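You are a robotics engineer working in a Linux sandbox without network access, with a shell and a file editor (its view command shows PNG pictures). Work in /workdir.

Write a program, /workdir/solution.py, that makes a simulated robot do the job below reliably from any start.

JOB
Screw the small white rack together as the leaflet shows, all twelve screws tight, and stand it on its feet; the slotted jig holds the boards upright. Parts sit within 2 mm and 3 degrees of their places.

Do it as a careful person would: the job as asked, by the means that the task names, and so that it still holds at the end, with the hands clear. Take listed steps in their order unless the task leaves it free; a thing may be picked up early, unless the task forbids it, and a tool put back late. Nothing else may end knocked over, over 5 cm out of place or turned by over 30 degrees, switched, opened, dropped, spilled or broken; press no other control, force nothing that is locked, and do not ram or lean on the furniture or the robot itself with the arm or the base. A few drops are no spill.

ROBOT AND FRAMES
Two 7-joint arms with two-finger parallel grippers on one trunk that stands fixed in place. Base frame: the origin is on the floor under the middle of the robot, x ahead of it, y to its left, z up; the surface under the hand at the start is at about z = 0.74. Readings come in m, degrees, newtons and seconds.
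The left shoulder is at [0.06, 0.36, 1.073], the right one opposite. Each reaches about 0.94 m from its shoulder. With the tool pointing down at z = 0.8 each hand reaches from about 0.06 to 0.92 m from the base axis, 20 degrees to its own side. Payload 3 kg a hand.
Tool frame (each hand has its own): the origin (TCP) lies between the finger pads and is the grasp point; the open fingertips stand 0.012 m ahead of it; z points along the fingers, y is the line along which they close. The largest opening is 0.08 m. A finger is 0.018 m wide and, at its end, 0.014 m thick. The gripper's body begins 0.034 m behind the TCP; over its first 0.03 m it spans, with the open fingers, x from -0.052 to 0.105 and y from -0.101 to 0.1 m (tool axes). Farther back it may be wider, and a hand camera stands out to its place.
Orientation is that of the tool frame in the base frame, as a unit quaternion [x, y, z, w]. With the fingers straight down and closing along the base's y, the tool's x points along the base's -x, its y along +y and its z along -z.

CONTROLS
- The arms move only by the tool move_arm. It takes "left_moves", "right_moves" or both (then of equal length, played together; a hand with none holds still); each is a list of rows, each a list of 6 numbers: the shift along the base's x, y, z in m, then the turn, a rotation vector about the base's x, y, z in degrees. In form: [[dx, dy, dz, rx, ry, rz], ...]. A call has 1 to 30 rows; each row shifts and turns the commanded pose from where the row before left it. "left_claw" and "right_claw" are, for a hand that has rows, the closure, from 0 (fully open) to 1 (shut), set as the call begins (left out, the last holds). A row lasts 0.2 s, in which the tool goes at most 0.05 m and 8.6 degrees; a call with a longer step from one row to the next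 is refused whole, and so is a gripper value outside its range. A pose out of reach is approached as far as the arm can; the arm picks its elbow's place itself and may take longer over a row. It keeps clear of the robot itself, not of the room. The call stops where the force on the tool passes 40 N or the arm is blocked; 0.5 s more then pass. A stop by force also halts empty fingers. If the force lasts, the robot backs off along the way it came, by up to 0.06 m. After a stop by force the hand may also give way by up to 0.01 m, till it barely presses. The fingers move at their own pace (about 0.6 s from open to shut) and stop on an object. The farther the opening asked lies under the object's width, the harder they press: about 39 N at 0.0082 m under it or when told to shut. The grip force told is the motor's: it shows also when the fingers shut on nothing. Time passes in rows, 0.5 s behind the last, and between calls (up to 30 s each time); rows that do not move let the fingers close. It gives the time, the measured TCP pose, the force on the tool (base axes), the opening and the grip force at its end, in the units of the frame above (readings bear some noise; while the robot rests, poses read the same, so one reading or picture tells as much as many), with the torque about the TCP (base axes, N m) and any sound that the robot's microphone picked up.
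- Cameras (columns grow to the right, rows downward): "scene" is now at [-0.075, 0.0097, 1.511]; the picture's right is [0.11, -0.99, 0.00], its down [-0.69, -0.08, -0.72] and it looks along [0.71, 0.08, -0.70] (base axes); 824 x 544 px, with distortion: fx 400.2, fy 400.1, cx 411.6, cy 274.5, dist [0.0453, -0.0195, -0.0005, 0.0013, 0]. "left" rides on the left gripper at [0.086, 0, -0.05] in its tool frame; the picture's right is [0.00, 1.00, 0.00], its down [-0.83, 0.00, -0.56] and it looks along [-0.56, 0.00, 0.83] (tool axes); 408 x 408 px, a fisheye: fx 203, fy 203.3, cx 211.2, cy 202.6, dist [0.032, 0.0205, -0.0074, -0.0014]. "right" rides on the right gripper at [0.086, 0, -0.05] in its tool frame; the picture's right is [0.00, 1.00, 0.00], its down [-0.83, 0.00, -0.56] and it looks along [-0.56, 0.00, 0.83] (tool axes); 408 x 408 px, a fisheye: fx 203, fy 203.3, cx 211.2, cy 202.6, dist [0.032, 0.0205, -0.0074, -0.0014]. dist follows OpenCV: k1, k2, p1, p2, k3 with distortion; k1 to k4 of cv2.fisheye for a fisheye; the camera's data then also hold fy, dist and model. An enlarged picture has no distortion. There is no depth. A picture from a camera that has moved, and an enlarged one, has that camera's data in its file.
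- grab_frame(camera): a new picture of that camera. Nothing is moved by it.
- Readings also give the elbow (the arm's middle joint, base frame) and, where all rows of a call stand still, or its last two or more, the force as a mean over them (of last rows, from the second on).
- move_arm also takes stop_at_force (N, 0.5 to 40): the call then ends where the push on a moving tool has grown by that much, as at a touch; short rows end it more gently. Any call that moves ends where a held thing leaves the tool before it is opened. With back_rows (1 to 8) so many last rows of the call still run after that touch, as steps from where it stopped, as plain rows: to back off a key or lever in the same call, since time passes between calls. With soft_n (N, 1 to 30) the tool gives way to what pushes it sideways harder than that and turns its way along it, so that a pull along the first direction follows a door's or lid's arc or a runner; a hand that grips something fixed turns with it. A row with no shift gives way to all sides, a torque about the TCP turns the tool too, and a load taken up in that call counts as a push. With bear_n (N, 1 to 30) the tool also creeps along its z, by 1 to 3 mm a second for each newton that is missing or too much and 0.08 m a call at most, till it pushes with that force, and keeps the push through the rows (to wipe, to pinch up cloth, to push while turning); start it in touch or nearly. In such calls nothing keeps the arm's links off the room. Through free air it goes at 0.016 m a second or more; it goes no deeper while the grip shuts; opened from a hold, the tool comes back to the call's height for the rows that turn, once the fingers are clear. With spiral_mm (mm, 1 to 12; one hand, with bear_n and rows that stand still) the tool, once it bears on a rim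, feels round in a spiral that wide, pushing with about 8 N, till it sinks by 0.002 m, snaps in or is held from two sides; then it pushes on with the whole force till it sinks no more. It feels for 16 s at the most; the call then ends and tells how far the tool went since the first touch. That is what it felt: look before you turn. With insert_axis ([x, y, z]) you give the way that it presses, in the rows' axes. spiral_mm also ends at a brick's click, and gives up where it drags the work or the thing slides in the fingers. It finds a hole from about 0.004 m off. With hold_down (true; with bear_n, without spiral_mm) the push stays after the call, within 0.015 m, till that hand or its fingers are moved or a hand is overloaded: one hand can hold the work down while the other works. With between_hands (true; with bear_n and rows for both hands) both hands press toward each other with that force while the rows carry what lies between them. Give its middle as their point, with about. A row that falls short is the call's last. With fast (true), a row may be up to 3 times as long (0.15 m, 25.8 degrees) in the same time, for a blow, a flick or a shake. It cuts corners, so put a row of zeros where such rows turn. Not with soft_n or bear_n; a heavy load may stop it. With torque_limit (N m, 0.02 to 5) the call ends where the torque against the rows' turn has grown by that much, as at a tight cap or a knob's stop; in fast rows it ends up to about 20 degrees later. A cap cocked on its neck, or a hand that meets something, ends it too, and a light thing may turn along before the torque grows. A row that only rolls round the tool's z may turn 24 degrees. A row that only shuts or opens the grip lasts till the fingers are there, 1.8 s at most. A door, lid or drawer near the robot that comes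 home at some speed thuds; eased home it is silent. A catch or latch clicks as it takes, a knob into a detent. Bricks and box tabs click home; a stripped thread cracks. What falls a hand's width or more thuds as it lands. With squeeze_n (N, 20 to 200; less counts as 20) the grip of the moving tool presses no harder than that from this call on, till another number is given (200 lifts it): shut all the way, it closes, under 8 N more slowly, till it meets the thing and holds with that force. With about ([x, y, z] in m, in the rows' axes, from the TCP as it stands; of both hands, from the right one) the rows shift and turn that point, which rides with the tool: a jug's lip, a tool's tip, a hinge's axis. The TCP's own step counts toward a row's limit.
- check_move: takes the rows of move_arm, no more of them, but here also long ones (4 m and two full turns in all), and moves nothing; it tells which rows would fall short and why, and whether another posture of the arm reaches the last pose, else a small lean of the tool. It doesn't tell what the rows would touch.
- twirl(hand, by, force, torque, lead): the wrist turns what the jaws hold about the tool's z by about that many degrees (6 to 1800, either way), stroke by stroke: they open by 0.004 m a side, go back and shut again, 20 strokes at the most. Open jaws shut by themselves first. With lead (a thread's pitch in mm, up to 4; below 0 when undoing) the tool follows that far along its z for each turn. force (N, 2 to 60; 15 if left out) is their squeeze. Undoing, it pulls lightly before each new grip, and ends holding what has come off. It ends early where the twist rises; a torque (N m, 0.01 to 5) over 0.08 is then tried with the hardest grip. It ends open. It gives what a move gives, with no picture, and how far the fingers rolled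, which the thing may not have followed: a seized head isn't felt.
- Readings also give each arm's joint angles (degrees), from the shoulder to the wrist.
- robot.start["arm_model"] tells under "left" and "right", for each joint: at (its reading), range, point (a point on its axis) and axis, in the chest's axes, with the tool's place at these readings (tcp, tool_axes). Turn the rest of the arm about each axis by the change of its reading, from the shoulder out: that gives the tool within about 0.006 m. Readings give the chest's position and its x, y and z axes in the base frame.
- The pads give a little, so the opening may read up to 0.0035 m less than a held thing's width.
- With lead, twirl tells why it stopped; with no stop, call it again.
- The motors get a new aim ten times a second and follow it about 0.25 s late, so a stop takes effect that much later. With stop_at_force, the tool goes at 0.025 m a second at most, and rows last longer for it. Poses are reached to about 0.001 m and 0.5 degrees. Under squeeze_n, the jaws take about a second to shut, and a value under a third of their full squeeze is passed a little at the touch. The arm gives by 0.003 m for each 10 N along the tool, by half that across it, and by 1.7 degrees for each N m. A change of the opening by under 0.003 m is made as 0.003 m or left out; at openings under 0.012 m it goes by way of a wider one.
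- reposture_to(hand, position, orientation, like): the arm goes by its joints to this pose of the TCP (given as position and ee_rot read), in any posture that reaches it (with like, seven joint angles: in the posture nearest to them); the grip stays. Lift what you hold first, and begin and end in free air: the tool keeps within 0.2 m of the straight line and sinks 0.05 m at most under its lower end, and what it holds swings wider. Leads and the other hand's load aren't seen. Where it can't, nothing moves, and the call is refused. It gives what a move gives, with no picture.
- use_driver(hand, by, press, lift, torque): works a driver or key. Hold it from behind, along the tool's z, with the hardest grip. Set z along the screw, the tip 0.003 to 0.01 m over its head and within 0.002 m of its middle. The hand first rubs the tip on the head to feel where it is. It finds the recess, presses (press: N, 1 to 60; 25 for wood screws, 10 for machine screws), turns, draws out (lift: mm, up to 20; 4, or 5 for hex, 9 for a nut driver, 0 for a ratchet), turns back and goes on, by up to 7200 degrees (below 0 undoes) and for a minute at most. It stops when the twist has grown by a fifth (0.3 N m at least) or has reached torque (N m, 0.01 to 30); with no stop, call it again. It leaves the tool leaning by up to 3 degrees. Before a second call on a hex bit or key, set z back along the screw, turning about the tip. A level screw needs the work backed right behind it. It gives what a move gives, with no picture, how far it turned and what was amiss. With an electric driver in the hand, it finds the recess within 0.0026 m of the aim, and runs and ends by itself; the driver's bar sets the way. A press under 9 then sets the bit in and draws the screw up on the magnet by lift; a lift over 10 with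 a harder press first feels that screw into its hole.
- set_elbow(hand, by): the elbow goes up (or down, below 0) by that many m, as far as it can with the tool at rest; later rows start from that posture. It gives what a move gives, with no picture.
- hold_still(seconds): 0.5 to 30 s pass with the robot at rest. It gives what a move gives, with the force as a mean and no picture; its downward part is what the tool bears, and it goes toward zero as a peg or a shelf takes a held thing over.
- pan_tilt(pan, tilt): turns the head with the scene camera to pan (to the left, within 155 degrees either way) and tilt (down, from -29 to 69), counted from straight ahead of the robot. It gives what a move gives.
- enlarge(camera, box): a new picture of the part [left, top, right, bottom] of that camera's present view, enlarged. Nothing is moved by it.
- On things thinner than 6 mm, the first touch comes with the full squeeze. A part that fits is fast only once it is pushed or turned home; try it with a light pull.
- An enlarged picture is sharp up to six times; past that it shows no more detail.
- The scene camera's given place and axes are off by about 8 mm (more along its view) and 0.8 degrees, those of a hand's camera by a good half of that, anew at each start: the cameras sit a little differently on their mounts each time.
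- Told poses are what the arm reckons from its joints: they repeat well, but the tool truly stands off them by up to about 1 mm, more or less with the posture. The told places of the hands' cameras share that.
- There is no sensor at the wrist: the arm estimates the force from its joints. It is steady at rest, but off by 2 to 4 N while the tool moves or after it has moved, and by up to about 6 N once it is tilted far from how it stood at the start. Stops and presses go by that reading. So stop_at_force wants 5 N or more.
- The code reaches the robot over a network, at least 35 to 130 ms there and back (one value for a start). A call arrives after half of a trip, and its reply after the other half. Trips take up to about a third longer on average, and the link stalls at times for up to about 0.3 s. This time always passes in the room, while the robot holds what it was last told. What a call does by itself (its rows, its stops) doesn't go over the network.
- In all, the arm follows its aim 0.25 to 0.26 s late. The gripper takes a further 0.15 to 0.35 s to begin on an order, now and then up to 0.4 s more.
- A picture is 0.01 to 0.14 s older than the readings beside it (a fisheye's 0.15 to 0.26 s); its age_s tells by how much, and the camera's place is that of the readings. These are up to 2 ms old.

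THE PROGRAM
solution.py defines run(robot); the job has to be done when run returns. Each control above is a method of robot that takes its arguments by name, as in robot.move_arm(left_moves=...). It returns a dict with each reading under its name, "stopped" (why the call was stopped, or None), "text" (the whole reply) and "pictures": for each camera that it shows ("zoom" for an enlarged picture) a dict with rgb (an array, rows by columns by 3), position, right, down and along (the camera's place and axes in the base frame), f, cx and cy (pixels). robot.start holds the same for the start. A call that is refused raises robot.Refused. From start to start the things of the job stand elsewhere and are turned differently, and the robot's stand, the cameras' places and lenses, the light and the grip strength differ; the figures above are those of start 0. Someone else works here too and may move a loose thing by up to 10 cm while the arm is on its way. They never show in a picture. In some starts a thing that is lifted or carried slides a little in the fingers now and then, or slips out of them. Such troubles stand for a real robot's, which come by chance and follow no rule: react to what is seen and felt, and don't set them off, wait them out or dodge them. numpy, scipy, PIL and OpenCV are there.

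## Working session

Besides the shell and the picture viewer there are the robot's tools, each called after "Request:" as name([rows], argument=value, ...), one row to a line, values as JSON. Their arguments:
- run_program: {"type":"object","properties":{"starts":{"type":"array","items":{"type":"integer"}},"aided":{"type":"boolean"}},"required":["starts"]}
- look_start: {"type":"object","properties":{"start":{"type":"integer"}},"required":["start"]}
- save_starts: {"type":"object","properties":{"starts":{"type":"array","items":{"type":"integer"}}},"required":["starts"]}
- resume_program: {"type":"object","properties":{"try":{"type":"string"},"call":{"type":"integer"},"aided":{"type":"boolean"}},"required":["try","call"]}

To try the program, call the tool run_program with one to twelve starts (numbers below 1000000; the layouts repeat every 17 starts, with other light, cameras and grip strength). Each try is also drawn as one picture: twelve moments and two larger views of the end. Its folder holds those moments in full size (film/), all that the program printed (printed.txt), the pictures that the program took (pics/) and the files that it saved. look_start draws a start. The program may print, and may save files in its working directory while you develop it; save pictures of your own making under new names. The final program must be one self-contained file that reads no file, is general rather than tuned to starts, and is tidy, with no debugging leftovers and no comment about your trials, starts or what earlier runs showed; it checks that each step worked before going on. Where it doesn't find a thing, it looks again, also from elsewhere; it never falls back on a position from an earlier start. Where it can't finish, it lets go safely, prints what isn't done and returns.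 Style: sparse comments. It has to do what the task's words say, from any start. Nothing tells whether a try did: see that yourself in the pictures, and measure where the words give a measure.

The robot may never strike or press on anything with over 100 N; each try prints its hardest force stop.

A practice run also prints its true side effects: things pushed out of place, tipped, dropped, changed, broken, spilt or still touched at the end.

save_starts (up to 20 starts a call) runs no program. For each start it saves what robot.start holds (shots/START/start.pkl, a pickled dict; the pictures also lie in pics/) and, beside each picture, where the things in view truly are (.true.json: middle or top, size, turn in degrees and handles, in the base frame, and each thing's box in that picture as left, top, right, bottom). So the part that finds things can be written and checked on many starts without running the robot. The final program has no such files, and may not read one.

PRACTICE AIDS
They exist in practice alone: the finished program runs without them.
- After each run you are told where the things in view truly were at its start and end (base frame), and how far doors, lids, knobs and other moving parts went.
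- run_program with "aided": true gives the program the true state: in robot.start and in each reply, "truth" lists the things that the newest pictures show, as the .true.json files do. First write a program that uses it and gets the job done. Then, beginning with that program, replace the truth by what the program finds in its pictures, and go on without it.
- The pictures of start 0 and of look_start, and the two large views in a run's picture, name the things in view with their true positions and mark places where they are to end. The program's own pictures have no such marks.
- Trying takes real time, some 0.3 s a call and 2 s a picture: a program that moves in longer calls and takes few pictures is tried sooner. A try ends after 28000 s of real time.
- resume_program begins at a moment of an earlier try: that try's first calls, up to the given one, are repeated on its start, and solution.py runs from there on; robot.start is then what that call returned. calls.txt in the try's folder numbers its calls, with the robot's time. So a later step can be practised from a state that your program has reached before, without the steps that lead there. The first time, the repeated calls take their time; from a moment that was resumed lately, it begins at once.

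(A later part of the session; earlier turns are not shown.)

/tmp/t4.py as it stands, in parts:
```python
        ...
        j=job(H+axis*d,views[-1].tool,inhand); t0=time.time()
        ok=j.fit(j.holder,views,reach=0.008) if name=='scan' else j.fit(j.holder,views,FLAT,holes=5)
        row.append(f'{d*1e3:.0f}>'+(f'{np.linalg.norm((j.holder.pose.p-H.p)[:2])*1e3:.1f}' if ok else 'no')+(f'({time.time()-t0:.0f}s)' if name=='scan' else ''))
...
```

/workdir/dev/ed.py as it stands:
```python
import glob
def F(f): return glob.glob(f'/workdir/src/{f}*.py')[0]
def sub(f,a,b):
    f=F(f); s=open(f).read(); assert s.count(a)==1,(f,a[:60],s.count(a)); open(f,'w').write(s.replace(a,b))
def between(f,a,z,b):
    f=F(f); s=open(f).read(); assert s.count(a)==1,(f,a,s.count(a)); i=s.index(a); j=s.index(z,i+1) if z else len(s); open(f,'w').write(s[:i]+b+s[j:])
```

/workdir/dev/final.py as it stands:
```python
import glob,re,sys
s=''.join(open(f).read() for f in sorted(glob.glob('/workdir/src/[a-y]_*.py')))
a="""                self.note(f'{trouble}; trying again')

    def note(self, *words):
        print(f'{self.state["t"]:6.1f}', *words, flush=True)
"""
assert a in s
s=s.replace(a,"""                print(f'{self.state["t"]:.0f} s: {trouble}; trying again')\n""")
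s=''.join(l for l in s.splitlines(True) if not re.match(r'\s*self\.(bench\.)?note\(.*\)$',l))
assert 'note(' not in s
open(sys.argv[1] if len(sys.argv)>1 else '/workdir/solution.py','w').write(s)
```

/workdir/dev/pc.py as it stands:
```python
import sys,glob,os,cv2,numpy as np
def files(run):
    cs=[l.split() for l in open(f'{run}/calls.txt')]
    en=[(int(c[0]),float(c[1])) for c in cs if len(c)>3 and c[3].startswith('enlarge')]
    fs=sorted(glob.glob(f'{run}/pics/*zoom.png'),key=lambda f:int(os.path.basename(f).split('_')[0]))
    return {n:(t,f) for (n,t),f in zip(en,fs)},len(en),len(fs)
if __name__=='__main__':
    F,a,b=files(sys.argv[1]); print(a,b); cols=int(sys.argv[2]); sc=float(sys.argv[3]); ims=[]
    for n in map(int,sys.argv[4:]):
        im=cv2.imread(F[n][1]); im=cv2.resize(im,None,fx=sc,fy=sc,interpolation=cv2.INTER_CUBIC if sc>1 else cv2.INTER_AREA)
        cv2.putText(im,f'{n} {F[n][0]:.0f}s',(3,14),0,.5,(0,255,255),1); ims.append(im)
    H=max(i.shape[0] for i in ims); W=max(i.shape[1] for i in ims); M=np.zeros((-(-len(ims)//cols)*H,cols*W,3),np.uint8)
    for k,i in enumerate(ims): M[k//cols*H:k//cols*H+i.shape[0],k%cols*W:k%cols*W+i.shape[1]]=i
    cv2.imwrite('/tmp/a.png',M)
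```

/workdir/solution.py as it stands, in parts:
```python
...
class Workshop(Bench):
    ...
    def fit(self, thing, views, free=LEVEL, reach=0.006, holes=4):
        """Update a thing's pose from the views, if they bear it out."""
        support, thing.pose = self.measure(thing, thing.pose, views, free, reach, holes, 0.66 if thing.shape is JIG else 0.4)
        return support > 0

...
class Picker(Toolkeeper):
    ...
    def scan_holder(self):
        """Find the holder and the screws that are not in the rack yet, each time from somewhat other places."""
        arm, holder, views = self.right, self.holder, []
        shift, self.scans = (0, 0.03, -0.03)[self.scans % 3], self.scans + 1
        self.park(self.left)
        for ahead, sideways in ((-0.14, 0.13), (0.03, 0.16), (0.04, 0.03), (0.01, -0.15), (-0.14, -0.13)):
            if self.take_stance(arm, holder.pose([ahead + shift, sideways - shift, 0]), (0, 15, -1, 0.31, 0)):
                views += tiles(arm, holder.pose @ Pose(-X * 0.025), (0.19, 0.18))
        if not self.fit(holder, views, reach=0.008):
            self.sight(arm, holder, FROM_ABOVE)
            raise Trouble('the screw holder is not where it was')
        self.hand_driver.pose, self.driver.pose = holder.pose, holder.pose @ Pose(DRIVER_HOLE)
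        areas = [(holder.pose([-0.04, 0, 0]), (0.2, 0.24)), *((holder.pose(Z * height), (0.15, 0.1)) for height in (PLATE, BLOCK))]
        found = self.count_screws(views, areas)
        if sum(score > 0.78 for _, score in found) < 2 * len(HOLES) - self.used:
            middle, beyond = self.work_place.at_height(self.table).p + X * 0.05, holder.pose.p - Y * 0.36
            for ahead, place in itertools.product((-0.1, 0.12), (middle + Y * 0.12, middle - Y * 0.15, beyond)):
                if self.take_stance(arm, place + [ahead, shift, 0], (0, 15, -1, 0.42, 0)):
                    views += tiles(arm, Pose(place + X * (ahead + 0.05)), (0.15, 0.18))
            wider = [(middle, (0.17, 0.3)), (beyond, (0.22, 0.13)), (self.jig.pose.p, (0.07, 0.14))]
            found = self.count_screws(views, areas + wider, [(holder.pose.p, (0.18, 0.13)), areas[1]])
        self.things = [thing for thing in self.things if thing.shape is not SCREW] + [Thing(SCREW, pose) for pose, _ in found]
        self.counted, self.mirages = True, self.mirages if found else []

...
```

```bash
cd /workdir && python3 - <<'E'
exec(open('/workdir/dev/ed.py').read())
sub('i_s','self.fit(holder, views, reach=0.008)','self.fit(holder, views, reach=0.008, holes=10)')
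E
sed -i 's/reach=0.008) if name/reach=0.008,holes=10) if name/' /tmp/t4.py && OMP_NUM_THREADS=1 python3 /tmp/t4.py | head -2; python3 dev/final.py; python3 dev/lint.py | tail -5; diff /tmp/solution_069.py solution.py; OMP_NUM_THREADS=1 python3 /tmp/s1.py | tail -3
```

```text
scan y 0>0.3(1s) 4>0.3(2s) -28>0.3(6s) -55>0.3(13s) 45>0.3(8s)
scan x 0>0.3(2s) 4>0.3(2s) -28>no(12s) -55>no(13s) 45>no(17s)
undefined top u
undefined top v
undefined top ys
undefined top x
undefined top y
1323,1324c1323,1330
<         support, thing.pose = self.measure(thing, thing.pose, views, free, reach, holes, 0.66 if thing.shape is JIG else 0.4)
<         return support > 0
---
>         # Shifted sideways, the holder still shows half of its edges and most of its holes, so a clear match goes first.
>         tests = [(shift / 100, 10, 0.56) for shift in sorted(range(-7, 8), key=abs) if thing.shape is HOLDER]
>         for shift, *least in tests + [(0, holes, 0.66 if thing.shape is JIG else 0.4)]:
>             support, pose = self.measure(thing, thing.pose @ Pose(Y * shift), views, free, reach, *least)
>             if support:
>                 thing.pose = pose
>                 return True
>         return False
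1854c1860
<         if not self.fit(holder, views, reach=0.008):
---
>         if not self.fit(holder, views, reach=0.008, holes=10):
    reposture [-24. -28.   0. 143.   0.  66. -24.]
    standing 1.0
['jig', 'holder', 'driver', 'hand driver', 'insert', 'backdrop', 'backdrop', 'rack']
```

```bash
cd /workdir && cp solution.py /tmp/solution_070.py && rm -rf /tmp/src_070 && cp -r src /tmp/src_070 && python3 -c "import solution; print(solution.run)" && rm -rf __pycache__
```

```text
<function run at 0x7f36f500b060>
```

Request:
run_program(starts=[163,164,165,166,167,168,169,170,171,172,173,174])

```text
start 163: the program ran to its end; ended at 2089 s after 1567 calls; force stops 0; side effects: none; picture: runs/070_start163/film.png
truly, at the start (base frame, m): small ladder frame middle [0.645, 0.0, 0.747], turned -90.0 degrees; small shelf board middle [0.712, 0.47, 0.795], turned 0.0 degrees; small shelf board middle [0.712, 0.42, 0.795], turned 0.0 degrees; small shelf board middle [0.712, 0.37, 0.795], turned 0.0 degrees; small ladder frame middle [0.713, 0.263, 0.765], turned 0.0 degrees; black screw middle [0.765, -0.413, 0.743], turned -64.0 degrees; black screw middle [0.589, -0.195, 0.743], turned -160.0 degrees; black screw middle [0.664, -0.181, 0.743], turned -3.0 degrees; black screw middle [0.623, -0.187, 0.743], turned -175.0 degrees; black screw middle [0.775, -0.229, 0.751], turned -80.0 degrees; black screw middle [0.76, -0.301, 0.751], turned 169.0 degrees; black screw middle [0.766, -0.361, 0.751], turned 174.0 degrees; black screw middle [0.704, -0.368, 0.763], turned -90.0 degrees; electric cross screwdriver middle [0.822, -0.256, 0.901], turned -90.0 degrees; cross screwdriver middle [0.824, -0.345, 0.843], turned -90.0 degrees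; slotted jig middle [0.803, -0.024, 0.76], turned -95.0 degrees
truly, at the end (base frame, m): small ladder frame middle [0.622, -0.085, 0.895], turned 89.0 degrees; small shelf board middle [0.622, 0.007, 0.975], turned 90.0 degrees; small shelf board middle [0.622, 0.007, 0.875], turned 90.0 degrees; small shelf board middle [0.622, 0.006, 0.775], turned 90.0 degrees; small ladder frame middle [0.622, 0.099, 0.895], turned 99.0 degrees; black screw middle [0.594, 0.09, 0.775], turned 0.0 degrees; black screw middle [0.594, -0.077, 0.875], turned 180.0 degrees; black screw middle [0.594, 0.09, 0.875], turned 180.0 degrees; black screw middle [0.65, -0.078, 0.775], turned 180.0 degrees; black screw middle [0.594, -0.077, 0.975], turned -180.0 degrees; black screw middle [0.65, -0.077, 0.975], turned -180.0 degrees; black screw middle [0.65, 0.09, 0.775], turned 0.0 degrees; black screw middle [0.594, -0.078, 0.775], turned 180.0 degrees; desk fan middle [0.3, -0.865, 1.149], turned -180.0 degrees; cross screwdriver middle [0.808, -0.342, 0.843], turned -93.0 degrees
truly, parts that move: way bar (green end pushed in: it drives in; red: o slides from -5 (shut) to 5 (open) mm: 5 at the start, 5 to 5 on the way, 5 at the end; electric cross screwdriver shaft turns from 0 (shut) to 360 (open) degrees: -0.1 at the start, -32916 to -0.1 on the way, -32916 at the end
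333 s: the screw slipped from the right hand; trying again
715 s: the screw has rolled; trying again
1233 s: the screw has rolled; trying again
1268 s: the screw has rolled; trying again
1437 s: the screw has rolled; trying again
1531 s: the fingers missed the screw; trying again
1750 s: the screw is not in the fingers; trying again
1916 s: the hole is not where it was; trying again
The rack is screwed together and stands on its feet.

start 164: the program ran to its end; ended at 2204 s after 1571 calls; force stops 0; side effects: none; picture: runs/070_start164/film.png
truly, at the start (base frame, m): small ladder frame middle [0.695, 0.0, 0.747], turned -90.0 degrees; small shelf board middle [0.793, 0.453, 0.795], turned -2.0 degrees; small shelf board middle [0.791, 0.403, 0.795], turned -2.0 degrees; small shelf board middle [0.79, 0.353, 0.795], turned -2.0 degrees; small ladder frame middle [0.752, 0.241, 0.764], turned 10.0 degrees; black screw middle [0.637, -0.194, 0.743], turned -97.0 degrees; electric cross screwdriver middle [0.872, -0.256, 0.901], turned -90.0 degrees; way bar (green end pushed in: it drives in; red: o middle [0.867, -0.256, 0.85], slid to 0.005 (shut -0.005, open 0.005); cross screwdriver middle [0.874, -0.345, 0.843], turned -90.0 degrees; screw holder middle [0.78, -0.3, 0.775], turned -90.0 degrees; slotted jig middle [0.855, -0.002, 0.76], turned -94.0 degrees; shelf board insert middle [0.789, 0.328, 0.755], turned -92.0 degrees
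truly, at the end (base frame, m): small ladder frame middle [0.673, -0.097, 0.895], turned 95.0 degrees; small shelf board middle [0.673, -0.005, 0.975], turned 90.0 degrees; small shelf board middle [0.673, -0.005, 0.875], turned 90.0 degrees; small shelf board middle [0.673, -0.005, 0.775], turned 90.0 degrees; small ladder frame middle [0.674, 0.087, 0.895], turned 10.0 degrees; black screw middle [0.645, -0.089, 0.875], turned 0.0 degrees; desk fan speed dial middle [0.35, -0.795, 0.997], turned to 0.0 degrees (shut 0.0, open 120.0); desk fan middle [0.35, -0.865, 1.149], turned -180.0 degrees
truly, parts that move: way bar (green end pushed in: it drives in; red: o slides from -5 (shut) to 5 (open) mm: 5 at the start, 5 to 5 on the way, 5 at the end; electric cross screwdriver shaft turns from 0 (shut) to 360 (open) degrees: -0.1 at the start, -32912.5 to -0.1 on the way, -32912.5 at the end; desk fan speed dial turns from 0 (shut) to 120 (open) degrees: 0 at the start, 0 to 0 on the way, 0 at the end
260 s: the fingers missed the screw; trying again
673 s: the board slipped from the left hand; trying again
944 s: the screw has rolled; trying again
982 s: the screw has rolled; trying again
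1433 s: the screw has rolled; trying again
1742 s: the fingers missed the screw; trying again
The rack is screwed together and stands on its feet.

start 165: the program ran to its end; ended at 2694 s after 1902 calls; force stops 0; side effects: none; picture: runs/070_start165/film.png
truly, at the start (base frame, m): small ladder frame middle [0.645, 0.0, 0.747], turned -90.0 degrees; small shelf board middle [0.734, 0.46, 0.795], turned -5.0 degrees; small shelf board middle [0.73, 0.41, 0.795], turned -5.0 degrees; small shelf board middle [0.726, 0.36, 0.795], turned -5.0 degrees; small ladder frame middle [0.756, 0.26, 0.765], turned 173.0 degrees; black screw middle [0.641, -0.189, 0.743], turned -16.0 degrees; black screw middle [0.745, -0.377, 0.751], turned -8.0 degrees; slotted jig middle [0.795, -0.003, 0.76], turned -93.0 degrees; electric cross screwdriver middle [0.822, -0.256, 0.901], turned -90.0 degrees; shelf board insert middle [0.723, 0.335, 0.755], turned -95.0 degrees; cross screwdriver middle [0.824, -0.345, 0.843], turned -90.0 degrees; screw holder middle [0.73, -0.3, 0.775], turned -90.0 degrees; way bar (green end pushed in: it drives in; red: o middle [0.817, -0.256, 0.85], slid to 0.005 (shut -0.005, open 0.005)
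truly, at the end (base frame, m): small ladder frame middle [0.612, -0.003, 0.747], turned -90.0 degrees; small shelf board middle [0.613, -0.083, 0.839], turned 87.0 degrees; small shelf board middle [0.612, 0.017, 0.839], turned 90.0 degrees; small shelf board middle [0.612, 0.117, 0.839], turned 87.0 degrees; small ladder frame middle [0.612, -0.003, 0.931], turned -90.0 degrees; black screw middle [0.641, 0.017, 0.936], turned -4.0 degrees; black screw middle [0.585, 0.017, 0.936], turned 33.0 degrees; black screw middle [0.585, -0.084, 0.755], turned 74.0 degrees; black screw middle [0.585, -0.083, 0.937], turned 56.0 degrees; black screw middle [0.584, 0.117, 0.937], turned -61.0 degrees
truly, parts that move: way bar (green end pushed in: it drives in; red: o slides from -5 (shut) to 5 (open) mm: 5 at the start, 5 to 5 on the way, 5 at the end; electric cross screwdriver shaft turns from 0 (shut) to 360 (open) degrees: -0.1 at the start, -22736.6 to -0.1 on the way, -22736.6 at the end
270 s: the screw has rolled; trying again
897 s: the screw does not go home; trying again
1197 s: the screw has rolled; trying again
1443 s: the screw has rolled; trying again
1457 s: the fingers missed the screw; trying again
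1622 s: the screw slipped from the right hand; trying again
1770 s: no screw is within reach; trying again
1884 s: no screw is within reach; trying again
1969 s: no screw is within reach; trying again
2060 s: no screw is within reach; trying again
2151 s: no screw is within reach; trying again
2240 s: no screw is within reach; trying again
2328 s: no screw is within reach; trying again
2418 s: no screw is within reach; trying again
2508 s: no screw is within reach; trying again
2600 s: no screw is within reach; trying again
Stopped: no screw is within reach. Not done: screw that down; stand the rack on its feet; put the screw holder back; see that the rack stands

start 166: the program ran to its end; ended at 2439 s after 1711 calls; force stops 0; side effects: none; picture: runs/070_start166/film.png
truly, at the start (base frame, m): small ladder frame middle [0.695, 0.0, 0.747], turned -90.0 degrees; small shelf board middle [0.793, 0.463, 0.795], turned -1.0 degrees; small shelf board middle [0.792, 0.413, 0.795], turned -1.0 degrees; small shelf board middle [0.79, 0.363, 0.795], turned -1.0 degrees; small ladder frame middle [0.788, 0.256, 0.765], turned -1.0 degrees; screw holder middle [0.78, -0.3, 0.775], turned -90.0 degrees; cross screwdriver middle [0.874, -0.345, 0.843], turned -90.0 degrees; electric cross screwdriver middle [0.872, -0.256, 0.901], turned -90.0 degrees; way bar (green end pushed in: it drives in; red: o middle [0.867, -0.256, 0.85], slid to 0.005 (shut -0.005, open 0.005); slotted jig middle [0.847, 0.024, 0.76], turned -88.0 degrees; shelf board insert middle [0.79, 0.338, 0.755], turned -91.0 degrees
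truly, at the end (base frame, m): small ladder frame middle [0.672, -0.088, 0.895], turned 89.0 degrees; small shelf board middle [0.672, 0.005, 0.975], turned 90.0 degrees; small shelf board middle [0.672, 0.004, 0.875], turned 90.0 degrees; small shelf board middle [0.671, 0.004, 0.775], turned 90.0 degrees; small ladder frame middle [0.671, 0.096, 0.895], turned 145.0 degrees; desk fan speed dial middle [0.35, -0.795, 0.997], turned to 0.0 degrees (shut 0.0, open 120.0); desk fan middle [0.35, -0.865, 1.149], turned -180.0 degrees
truly, parts that move: way bar (green end pushed in: it drives in; red: o slides from -5 (shut) to 5 (open) mm: 5 at the start, 5 to 5 on the way, 5 at the end; desk fan speed dial turns from 0 (shut) to 120 (open) degrees: 0 at the start, 0 to 0 on the way, 0 at the end; electric cross screwdriver shaft turns from 0 (shut) to 360 (open) degrees: -0.1 at the start, -38135.5 to -0.1 on the way, -38135.5 at the end
1620 s: the screw has rolled; trying again
The rack is screwed together and stands on its feet.

start 167: the program ran to its end; ended at 1910 s after 1454 calls; force stops 1, the hardest at 40 N; side effects: none; picture: runs/070_start167/film.png
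truly, at the start (base frame, m): small ladder frame middle [0.645, 0.05, 0.747], turned -90.0 degrees; small shelf board middle [0.758, 0.499, 0.795], turned 1.0 degrees; small shelf board middle [0.759, 0.449, 0.795], turned 1.0 degrees; small shelf board middle [0.759, 0.399, 0.795], turned 1.0 degrees; small ladder frame middle [0.726, 0.299, 0.765], turned 177.0 degrees; cross screwdriver middle [0.824, -0.295, 0.843], turned -90.0 degrees; electric cross screwdriver middle [0.822, -0.206, 0.901], turned -90.0 degrees; screw holder middle [0.73, -0.25, 0.775], turned -90.0 degrees; way bar (green end pushed in: it drives in; red: o middle [0.817, -0.206, 0.85], slid to 0.005 (shut -0.005, open 0.005); slotted jig middle [0.789, 0.045, 0.76], turned -88.0 degrees
truly, at the end (base frame, m): small ladder frame middle [0.623, -0.047, 0.895], turned 91.0 degrees; small shelf board middle [0.623, 0.045, 0.975], turned 90.0 degrees; small shelf board middle [0.623, 0.045, 0.875], turned 90.0 degrees; small shelf board middle [0.623, 0.044, 0.775], turned 90.0 degrees; small ladder frame middle [0.623, 0.137, 0.895], turned 85.0 degrees; desk fan speed dial middle [0.3, -0.745, 0.997], turned to 0.0 degrees (shut 0.0, open 120.0); desk fan middle [0.3, -0.815, 1.149], turned -180.0 degrees
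truly, parts that move: way bar (green end pushed in: it drives in; red: o slides from -5 (shut) to 5 (open) mm: 5 at the start, 5 to 5 on the way, 5 at the end; electric cross screwdriver shaft turns from 0 (shut) to 360 (open) degrees: -0.1 at the start, -38622.2 to -0.1 on the way, -38622.2 at the end; desk fan speed dial turns from 0 (shut) to 120 (open) degrees: 0 at the start, 0 to 0 on the way, 0 at the end
1355 s: the screw has rolled; trying again
1614 s: the screw does not go home; trying again
The rack is screwed together and stands on its feet.

start 168: the program ran to its end; ended at 1948 s after 1460 calls; force stops 1, the hardest at 40 N; side effects: none; picture: runs/070_start168/film.png
truly, at the start (base frame, m): small ladder frame middle [0.645, 0.0, 0.747], turned -90.0 degrees; small shelf board middle [0.718, 0.454, 0.795], turned 2.0 degrees; small shelf board middle [0.72, 0.404, 0.795], turned 2.0 degrees; small shelf board middle [0.722, 0.354, 0.795], turned 2.0 degrees; small ladder frame middle [0.727, 0.247, 0.765], turned 2.0 degrees; black screw middle [0.586, -0.185, 0.743], turned 117.0 degrees; black screw middle [0.666, -0.415, 0.743], turned 146.0 degrees; black screw middle [0.625, -0.179, 0.743], turned -170.0 degrees; screw holder middle [0.73, -0.3, 0.775], turned -90.0 degrees; cross screwdriver middle [0.824, -0.345, 0.843], turned -90.0 degrees; electric cross screwdriver middle [0.822, -0.256, 0.901], turned -90.0 degrees; way bar (green end pushed in: it drives in; red: o middle [0.817, -0.256, 0.85], slid to 0.005 (shut -0.005, open 0.005); slotted jig middle [0.8, -0.028, 0.76], turned -88.0 degrees; electric cross screwdriver shaft middle [0.823, -0.255, 0.797], turned to -0.1 degrees (shut 0.0, open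 360.0); shelf board insert middle [0.723, 0.329, 0.755], turned -88.0 degrees
truly, at the end (base frame, m): small ladder frame middle [0.622, -0.093, 0.895], turned 89.0 degrees; small shelf board middle [0.623, -0.001, 0.975], turned 89.0 degrees; small shelf board middle [0.623, -0.002, 0.875], turned 89.0 degrees; small shelf board middle [0.623, -0.002, 0.775], turned 89.0 degrees; small ladder frame middle [0.624, 0.09, 0.895], turned 108.0 degrees; black screw middle [0.594, -0.085, 0.775], turned 179.0 degrees; black screw middle [0.65, -0.086, 0.875], turned 179.0 degrees
truly, parts that move: way bar (green end pushed in: it drives in; red: o slides from -5 (shut) to 5 (open) mm: 5 at the start, 5 to 5 on the way, 5 at the end; electric cross screwdriver shaft turns from 0 (shut) to 360 (open) degrees: -0.1 at the start, -33275 to -0.1 on the way, -33273.7 at the end
1329 s: the screw has rolled; trying again
1335 s: the screw has rolled; trying again
1346 s: the screw has rolled; trying again
1487 s: the fingers missed the screw; trying again
1830 s: the hole is not where it was; trying again
The rack is screwed together and stands on its feet.

start 169: the program ran to its end; ended at 2062 s after 1481 calls; force stops 1, the hardest at 40 N; side effects: none; picture: runs/070_start169/film.png
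truly, at the start (base frame, m): small ladder frame middle [0.597, -0.078, 0.747], turned -92.0 degrees; small shelf board middle [0.736, 0.413, 0.795], turned -2.0 degrees; small shelf board middle [0.734, 0.363, 0.795], turned -2.0 degrees; small shelf board middle [0.733, 0.313, 0.795], turned -2.0 degrees; small ladder frame middle [0.75, 0.189, 0.765], turned 171.0 degrees; black screw middle [0.614, -0.327, 0.763], turned -90.0 degrees; black screw middle [0.775, -0.454, 0.743], turned -35.0 degrees; black screw middle [0.75, -0.252, 0.746], turned 160.0 degrees; black screw middle [0.768, -0.315, 0.751], turned 105.0 degrees; black screw middle [0.743, -0.304, 0.751], turned -140.0 degrees; black screw middle [0.77, -0.245, 0.743], turned 100.0 degrees; black screw middle [0.753, -0.357, 0.751], turned -16.0 degrees; black screw middle [0.74, -0.412, 0.751], turned 73.0 degrees; electric cross screwdriver middle [0.822, -0.306, 0.901], turned -90.0 degrees; cross screwdriver middle [0.824, -0.395, 0.843], turned -90.0 degrees; shelf board insert middle [0.732, 0.288, 0.755], turned -92.0 degrees
truly, at the end (base frame, m): small ladder frame middle [0.622, -0.138, 0.895], turned 91.0 degrees; small shelf board middle [0.623, -0.045, 0.975], turned 90.0 degrees; small shelf board middle [0.622, -0.046, 0.875], turned 90.0 degrees; small shelf board middle [0.622, -0.046, 0.775], turned 90.0 degrees; small ladder frame middle [0.623, 0.046, 0.895], turned 36.0 degrees; black screw middle [0.594, -0.13, 0.775], turned 180.0 degrees; black screw middle [0.594, 0.038, 0.775], turned 180.0 degrees; black screw middle [0.65, -0.13, 0.775], turned 180.0 degrees; black screw middle [0.594, -0.129, 0.975], turned -2.0 degrees; black screw middle [0.65, -0.13, 0.875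], turned 180.0 degrees; black screw middle [0.594, -0.129, 0.875], turned 180.0 degrees; black screw middle [0.65, -0.129, 0.975], turned 180.0 degrees; black screw middle [0.594, 0.038, 0.875], turned 180.0 degrees
truly, parts that move: way bar (green end pushed in: it drives in; red: o slides from -5 (shut) to 5 (open) mm: 5 at the start, 5 to 5 on the way, 5 at the end; electric cross screwdriver shaft turns from 0 (shut) to 360 (open) degrees: -0.1 at the start, -33072.9 to -0.1 on the way, -33072.9 at the end
242 s: the screw has rolled; trying again
427 s: the fingers missed the screw; trying again
514 s: the fingers missed the screw; trying again
1432 s: the screw has rolled; trying again
1691 s: the screw is not in the fingers; trying again
1942 s: the hole is not where it was; trying again
The rack is screwed together and stands on its feet.

start 170: the program ran to its end; ended at 2000 s after 1477 calls; force stops 1, the hardest at 40 N; side effects: none; picture: runs/070_start170/film.png
truly, at the start (base frame, m): small ladder frame middle [0.645, 0.1, 0.747], turned -90.0 degrees; small shelf board middle [0.732, 0.559, 0.795], turned 3.0 degrees; small shelf board middle [0.735, 0.509, 0.795], turned 3.0 degrees; small shelf board middle [0.738, 0.459, 0.795], turned 3.0 degrees; small ladder frame middle [0.725, 0.346, 0.765], turned 174.0 degrees; black screw middle [0.666, -0.31, 0.743], turned -44.0 degrees; electric cross screwdriver middle [0.822, -0.156, 0.901], turned -90.0 degrees; cross screwdriver middle [0.824, -0.245, 0.843], turned -90.0 degrees; way bar (green end pushed in: it drives in; red: o middle [0.817, -0.156, 0.85], slid to 0.005 (shut -0.005, open 0.005); shelf board insert middle [0.74, 0.434, 0.755], turned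 -87.0 degrees; screw holder middle [0.73, -0.2, 0.775], turned -90.0 degrees; slotted jig middle [0.81, 0.103, 0.76], turned -85.0 degrees; electric cross screwdriver shaft middle [0.823, -0.155, 0.797], turned to -0.1 degrees (shut 0.0, open 360.0)
truly, at the end (base frame, m): small ladder frame middle [0.626, 0.007, 0.895], turned 89.0 degrees; small shelf board middle [0.626, 0.1, 0.975], turned 90.0 degrees; small shelf board middle [0.626, 0.099, 0.875], turned 90.0 degrees; small shelf board middle [0.626, 0.099, 0.775], turned 90.0 degrees; small ladder frame middle [0.626, 0.191, 0.895], turned 106.0 degrees; desk fan middle [0.3, -0.765, 1.149], turned -180.0 degrees
truly, parts that move: way bar (green end pushed in: it drives in; red: o slides from -5 (shut) to 5 (open) mm: 5 at the start, 5 to 5 on the way, 5 at the end; electric cross screwdriver shaft turns from 0 (shut) to 360 (open) degrees: -0.1 at the start, -34656.9 to -0.1 on the way, -34655.9 at the end
1552 s: the screw is not where it was; trying again
1614 s: the fingers missed the screw; trying again
1814 s: the hole is not where it was; trying again
The rack is screwed together and stands on its feet.

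start 171: the program ran to its end; ended at 3956 s after 2865 calls; force stops 0; side effects: dr wood8 on the floor; picture: runs/070_start171/film.png
truly, at the start (base frame, m): small ladder frame middle [0.645, 0.0, 0.747], turned -90.0 degrees; small shelf board middle [0.75, 0.464, 0.795], turned -4.0 degrees; small shelf board middle [0.746, 0.415, 0.795], turned -4.0 degrees; small shelf board middle [0.743, 0.365, 0.795], turned -4.0 degrees; small ladder frame middle [0.735, 0.258, 0.765], turned -4.0 degrees; electric cross screwdriver middle [0.822, -0.256, 0.901], turned -90.0 degrees; cross screwdriver middle [0.824, -0.345, 0.843], turned -90.0 degrees; shelf board insert middle [0.741, 0.34, 0.755], turned -94.0 degrees; way bar (green end pushed in: it drives in; red: o middle [0.817, -0.256, 0.85], slid to 0.005 (shut -0.005, open 0.005); screw holder middle [0.73, -0.3, 0.775], turned -90.0 degrees; slotted jig middle [0.787, 0.015, 0.76], turned -91.0 degrees
truly, at the end (base frame, m): small ladder frame middle [0.611, 0.001, 0.747], turned -90.0 degrees; small shelf board middle [0.611, -0.08, 0.839], turned 85.0 degrees; small shelf board middle [0.611, 0.021, 0.839], turned 88.0 degrees; small shelf board middle [0.612, 0.121, 0.839], turned 89.0 degrees; small ladder frame middle [0.612, 0.001, 0.931], turned -90.0 degrees; black screw middle [0.64, 0.021, 0.939], turned -123.0 degrees; black screw middle [0.584, -0.079, 0.939], turned -150.0 degrees; black screw middle [0.639, -0.079, 0.937], turned 15.0 degrees; black screw middle [0.584, 0.021, 0.939], turned 12.0 degrees; black screw middle [0.585, 0.121, 0.937], turned 113.0 degrees
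truly, parts that move: way bar (green end pushed in: it drives in; red: o slides from -5 (shut) to 5 (open) mm: 5 at the start, 5 to 5 on the way, 5 at the end; electric cross screwdriver shaft turns from 0 (shut) to 360 (open) degrees: -0.1 at the start, -16392.5 to -0.1 on the way, -16392.5 at the end
191 s: the screw has rolled; trying again
217 s: the fingers missed the screw; trying again
266 s: the fingers missed the screw; trying again
362 s: the screw is not where it was; trying again
1477 s: the screw slipped from the right hand; trying again
1586 s: the fingers missed the screw; trying again
1911 s: no screw is within reach; trying again
2078 s: no screw is within reach; trying again
2192 s: no screw is within reach; trying again
2331 s: no screw is within reach; trying again
2501 s: no screw is within reach; trying again
2668 s: no screw is within reach; trying again
2836 s: no screw is within reach; trying again
3002 s: no screw is within reach; trying again
3171 s: no screw is within reach; trying again
3338 s: no screw is within reach; trying again
3449 s: no screw is within reach; trying again
3589 s: no screw is within reach; trying again
3757 s: no screw is within reach; trying again
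Stopped: no screw is within reach. Not done: screw that down; stand the rack on its feet; put the screw holder back; see that the rack stands

start 172: the program ran to its end; ended at 731 s after 472 calls; force stops 1, the hardest at 40 N; side effects: none; picture: runs/070_start172/film.png
truly, at the start (base frame, m): small ladder frame middle [0.695, 0.1, 0.747], turned -90.0 degrees; small shelf board middle [0.804, 0.564, 0.795], turned -6.0 degrees; small shelf board middle [0.799, 0.514, 0.795], turned -6.0 degrees; small shelf board middle [0.793, 0.464, 0.795], turned -6.0 degrees; small ladder frame middle [0.782, 0.358, 0.765], turned -6.0 degrees; electric cross screwdriver middle [0.872, -0.156, 0.901], turned -90.0 degrees; way bar (green end pushed in: it drives in; red: o middle [0.867, -0.156, 0.85], slid to 0.005 (shut -0.005, open 0.005); screw holder middle [0.78, -0.2, 0.775], turned -90.0 degrees; cross screwdriver middle [0.874, -0.245, 0.843], turned -90.0 degrees; shelf board insert middle [0.79, 0.44, 0.755], turned -96.0 degrees
truly, at the end (base frame, m): small ladder frame middle [0.781, 0.359, 0.779], turned -6.0 degrees; small shelf board middle [0.804, 0.564, 0.795], turned -6.0 degrees; small shelf board middle [0.795, 0.413, 0.793], turned -98.0 degrees; small shelf board middle [0.682, -0.003, 0.833], turned 96.0 degrees; small ladder frame middle [0.782, 0.358, 0.765], turned -6.0 degrees; desk fan speed dial middle [0.35, -0.695, 0.997], turned to 0.0 degrees (shut 0.0, open 120.0); desk fan middle [0.35, -0.765, 1.149], turned -180.0 degrees; top white chest drawer middle [0.15, -0.695, 0.81], slid to 0.0 (shut 0.0, open 0.343)
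truly, parts that move: way bar (green end pushed in: it drives in; red: o slides from -5 (shut) to 5 (open) mm: 5 at the start, 5 to 5 on the way, 5 at the end; top white chest drawer slides from 0 (shut) to 343 (open) mm: 0 at the start, 0 to 0 on the way, 0 at the end; electric cross screwdriver shaft turns from 0 (shut) to 360 (open) degrees: -0.1 at the start, -25.8 to -0.1 on the way, -25.8 at the end; desk fan speed dial turns from 0 (shut) to 120 (open) degrees: 0 at the start, 0 to 0 on the way, 0 at the end
221 s: the screw has rolled; trying again
490 s: the screw slipped from the right hand; trying again
702 s: the board slipped from the left hand; trying again
715 s: the board is not where it was; trying again
722 s: the board is not where it was; trying again
Stopped: the board is not where it was. Not done: stand the boards in the jig; lay the first frame on them; screw it down; turn the rack over and put the jig back; lay the second frame on the boards; screw that down; stand the rack on its feet; put the screw holder back; see that the rack stands

start 173: the program ran to its end; ended at 1972 s after 1422 calls; force stops 0; side effects: none; picture: runs/070_start173/film.png
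truly, at the start (base frame, m): small ladder frame middle [0.645, -0.05, 0.747], turned -90.0 degrees; small shelf board middle [0.717, 0.403, 0.795], turned 0.0 degrees; small shelf board middle [0.717, 0.353, 0.795], turned 0.0 degrees; small shelf board middle [0.717, 0.303, 0.795], turned 0.0 degrees; small ladder frame middle [0.716, 0.196, 0.765], turned 0.0 degrees; black screw middle [0.61, -0.232, 0.743], turned -180.0 degrees; black screw middle [0.713, -0.234, 0.743], turned 173.0 degrees; black screw middle [0.77, -0.349, 0.751], turned -167.0 degrees; black screw middle [0.764, -0.321, 0.751], turned 106.0 degrees; shelf board insert middle [0.717, 0.278, 0.755], turned -90.0 degrees; slotted jig middle [0.797, -0.038, 0.76], turned -90.0 degrees; electric cross screwdriver middle [0.822, -0.306, 0.901], turned -90.0 degrees; cross screwdriver middle [0.824, -0.395, 0.843], turned -90.0 degrees; screw holder middle [0.73, -0.35, 0.775], turned -90.0 degrees; way bar (green end pushed in: it drives in; red: o middle [0.817, -0.306, 0.85], slid to 0.005 (shut -0.005, open 0.005); electric cross screwdriver shaft middle [0.823, -0.305, 0.797], turned to -0.1 degrees (shut 0.0, open 360.0)
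truly, at the end (base frame, m): small ladder frame middle [0.62, -0.144, 0.895], turned 92.0 degrees; small shelf board middle [0.622, -0.052, 0.975], turned 89.0 degrees; small shelf board middle [0.621, -0.053, 0.875], turned 89.0 degrees; small shelf board middle [0.621, -0.053, 0.775], turned 89.0 degrees; small ladder frame middle [0.622, 0.039, 0.895], turned 21.0 degrees; black screw middle [0.594, 0.032, 0.975], turned 179.0 degrees; black screw middle [0.648, -0.137, 0.775], turned 179.0 degrees; black screw middle [0.649, -0.137, 0.975], turned 179.0 degrees; black screw middle [0.592, -0.136, 0.875], turned 179.0 degrees; cross screwdriver middle [0.824, -0.395, 0.843], turned -90.0 degrees
truly, parts that move: way bar (green end pushed in: it drives in; red: o slides from -5 (shut) to 5 (open) mm: 5 at the start, 5 to 5 on the way, 5 at the end; electric cross screwdriver shaft turns from 0 (shut) to 360 (open) degrees: -0.1 at the start, -33101.9 to -0.1 on the way, -33100.7 at the end
1082 s: the screw has rolled; trying again
The rack is screwed together and stands on its feet.

start 174: the program ran to its end; ended at 1965 s after 1354 calls; force stops 0; side effects: none; picture: runs/070_start174/film.png
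truly, at the start (base frame, m): small ladder frame middle [0.695, 0.0, 0.747], turned -90.0 degrees; small shelf board middle [0.802, 0.468, 0.795], turned -3.0 degrees; small shelf board middle [0.799, 0.418, 0.795], turned -3.0 degrees; small shelf board middle [0.796, 0.368, 0.795], turned -3.0 degrees; small ladder frame middle [0.79, 0.261, 0.765], turned -3.0 degrees; black screw middle [0.635, -0.403, 0.743], turned 162.0 degrees; electric cross screwdriver middle [0.872, -0.256, 0.901], turned -90.0 degrees; way bar (green end pushed in: it drives in; red: o middle [0.867, -0.256, 0.85], slid to 0.005 (shut -0.005, open 0.005); cross screwdriver middle [0.874, -0.345, 0.843], turned -90.0 degrees; screw holder middle [0.78, -0.3, 0.775], turned -90.0 degrees; electric cross screwdriver shaft middle [0.873, -0.255, 0.797], turned to -0.1 degrees (shut 0.0, open 360.0); shelf board insert middle [0.795, 0.343, 0.755], turned -93.0 degrees; slotted jig middle [0.843, 0.027, 0.76], turned -89.0 degrees
truly, at the end (base frame, m): small ladder frame middle [0.673, -0.087, 0.895], turned 93.0 degrees; small shelf board middle [0.674, 0.005, 0.975], turned 90.0 degrees; small shelf board middle [0.674, 0.005, 0.875], turned 90.0 degrees; small shelf board middle [0.674, 0.005, 0.775], turned 90.0 degrees; small ladder frame middle [0.674, 0.097, 0.895], turned 49.0 degrees; black screw middle [0.702, 0.089, 0.975], turned 180.0 degrees; desk fan middle [0.35, -0.865, 1.149], turned -180.0 degrees
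truly, parts that move: way bar (green end pushed in: it drives in; red: o slides from -5 (shut) to 5 (open) mm: 5 at the start, 5 to 5 on the way, 5 at the end; electric cross screwdriver shaft turns from 0 (shut) to 360 (open) degrees: -0.1 at the start, -34651.7 to -0.1 on the way, -34651.7 at the end
793 s: the screw has rolled; trying again
The rack is screwed together and stands on its feet.
```

```bash
cd /workdir && python3 - <<'E'
import sys; sys.path.insert(0,'dev'); from pc import files
for r,a,b in ((165,1590,1770),(171,1440,1560),(172,670,740),(164,640,700)):
    F,_,_=files(f'runs/070_start{r}')
    print(r,' '.join(f'{n}:{F[n][0]:.0f}' for n in F if a<F[n][0]<b))
E
sed -n '438,472p' runs/070_start172/calls.txt | tr '\n' ';'
```

```text
165 1156:1594 1159:1599 1161:1601 1175:1628 1176:1628 1177:1628 1178:1629 1180:1630 1181:1630 1182:1630 1183:1631 1185:1632 1186:1632 1187:1632 1188:1632 1190:1634 1191:1635 1192:1635 1193:1635 1195:1637 1196:1637 1197:1637 1198:1637 1200:1655 1201:1655 1202:1655 1203:1656 1205:1658 1206:1658 1207:1658 1208:1658 1210:1662 1211:1662 1212:1662 1213:1662 1215:1666 1216:1666 1217:1666 1218:1667 1220:1669 1221:1669 1222:1669 1223:1669 1225:1672 1226:1672 1227:1672 1228:1672 1239:1724 1240:1725 1241:1725 1242:1725 1244:1727 1245:1727 1246:1727 1247:1727 1249:1729 1250:1729 1251:1729 1252:1729 1254:1731 1255:1731 1256:1731 1257:1731 1259:1733 1260:1733 1261:1733 1262:1733 1264:1752 1265:1752 1266:1752 1267:1752 1269:1754 1270:1754 1271:1754 1272:1754 1275:1759 1276:1760 1277:1760 1278:1760 1280:1764 1281:1764 1282:1764 1283:1764 1285:1767 1286:1767 1287:1767 1288:1767
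171 1099:1444 1100:1444 1101:1444 1103:1445 1111:1459 1113:1461 1128:1486 1129:1486 1130:1486 1131:1486 1133:1488 1134:1488 1135:1488 1136:1488 1139:1490 1140:1491 1141:1491 1142:1491 1145:1494 1146:1494 1147:1494 1148:1494 1151:1497 1152:1497 1153:1497 1154:1497 1156:1514 1157:1514 1158:1515 1159:1515 1161:1517 1162:1517 1163:1517 1164:1517 1166:1521 1167:1521 1168:1521 1169:1521 1171:1526 1172:1526 1173:1526 1174:1526 1176:1529 1177:1529 1178:1529 1179:1529 1181:1533 1182:1533 1183:1533 1184:1533
172 423:678 424:678 430:688 431:688 432:688 434:691 436:693 445:707 446:707 447:707 449:710 451:711 453:713 455:715 457:717 458:718 459:718 461:720 463:722 465:724 466:724 467:725 469:727 471:729
164 421:641 422:641 423:642 425:643 427:644 432:654 433:654 439:663 440:663 441:663 443:666 445:668 451:677 452:677 453:677 455:680 457:682 466:696 467:696 468:696 470:698 472:699
438 695.1 s move_arm;439 696.4 s move_arm;440 697.8 s move_arm;441 698.9 s move_arm;442 701.6 s reposture_to;443 705.5 s move_arm;444 706.7 s move_arm;445 706.8 s enlarge;446 706.9 s enlarge;447 707.0 s enlarge;448 709.4 s move_arm;449 709.5 s enlarge;450 711.2 s move_arm;451 711.3 s enlarge;452 713.1 s move_arm;453 713.2 s enlarge;454 714.9 s move_arm;455 715.0 s enlarge;456 717.3 s move_arm;457 717.4 s enlarge;458 717.6 s enlarge;459 717.7 s enlarge;460 719.8 s move_arm;461 719.9 s enlarge;462 721.6 s move_arm;463 721.7 s enlarge;464 724.2 s move_arm;465 724.3 s enlarge;466 724.5 s enlarge;467 724.6 s enlarge;468 726.7 s move_arm;469 726.8 s enlarge;470 728.5 s move_arm;471 728.6 s enlarge;472 731.1 s move_arm;
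```

```bash
cd /workdir && python3 dev/pc.py runs/070_start172 4 0.85 434 436 449 451 453 455 461 463 && cp /tmp/a.png /tmp/b.png && python3 dev/pc.py runs/070_start165 6 0.6 1159 1161 1175 1176 1177 1178 1180 1181 1182 1183 1185 1186 1187 1188 1190 1191 1192 1193 1195 1196 1197 1198 1220 1221 && cp /tmp/a.png /tmp/c.png; sed -n '1160,1175p' runs/070_start165/calls.txt | tr '\n' ';'; echo; sed -n '1111,1128p' runs/070_start171/calls.txt | tr '\n' ';'
```

```text
183 183
930 930
1160 1601.1 s move_arm;1161 1601.2 s enlarge;1162 1602.4 s move_arm;1163 1603.9 s move_arm;1164 1605.3 s move_arm;1165 1606.4 s move_arm;1166 1608.2 s move_arm;1167 1609.3 s move_arm;1168 1613.9 s move_arm;1169 1615.0 s move_arm;1170 1618.2 s move_arm;1171 1622.5 s move_arm;1172 1623.3 s move_arm;1173 1626.1 s move_arm;1174 1628.3 s move_arm;1175 1628.3 s enlarge;
1111 1458.6 s enlarge;1112 1460.7 s move_arm;1113 1460.7 s enlarge;1114 1461.9 s move_arm;1115 1463.4 s move_arm;1116 1464.6 s move_arm;1117 1465.7 s move_arm;1118 1470.4 s move_arm;1119 1471.2 s set_elbow;1120 1472.4 s move_arm;1121 1476.7 s move_arm;1122 1477.9 s move_arm;1123 1478.7 s move_arm;1124 1481.4 s move_arm;1125 1482.2 s move_arm;1126 1483.1 s set_elbow;1127 1485.7 s move_arm;1128 1485.7 s enlarge;
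```

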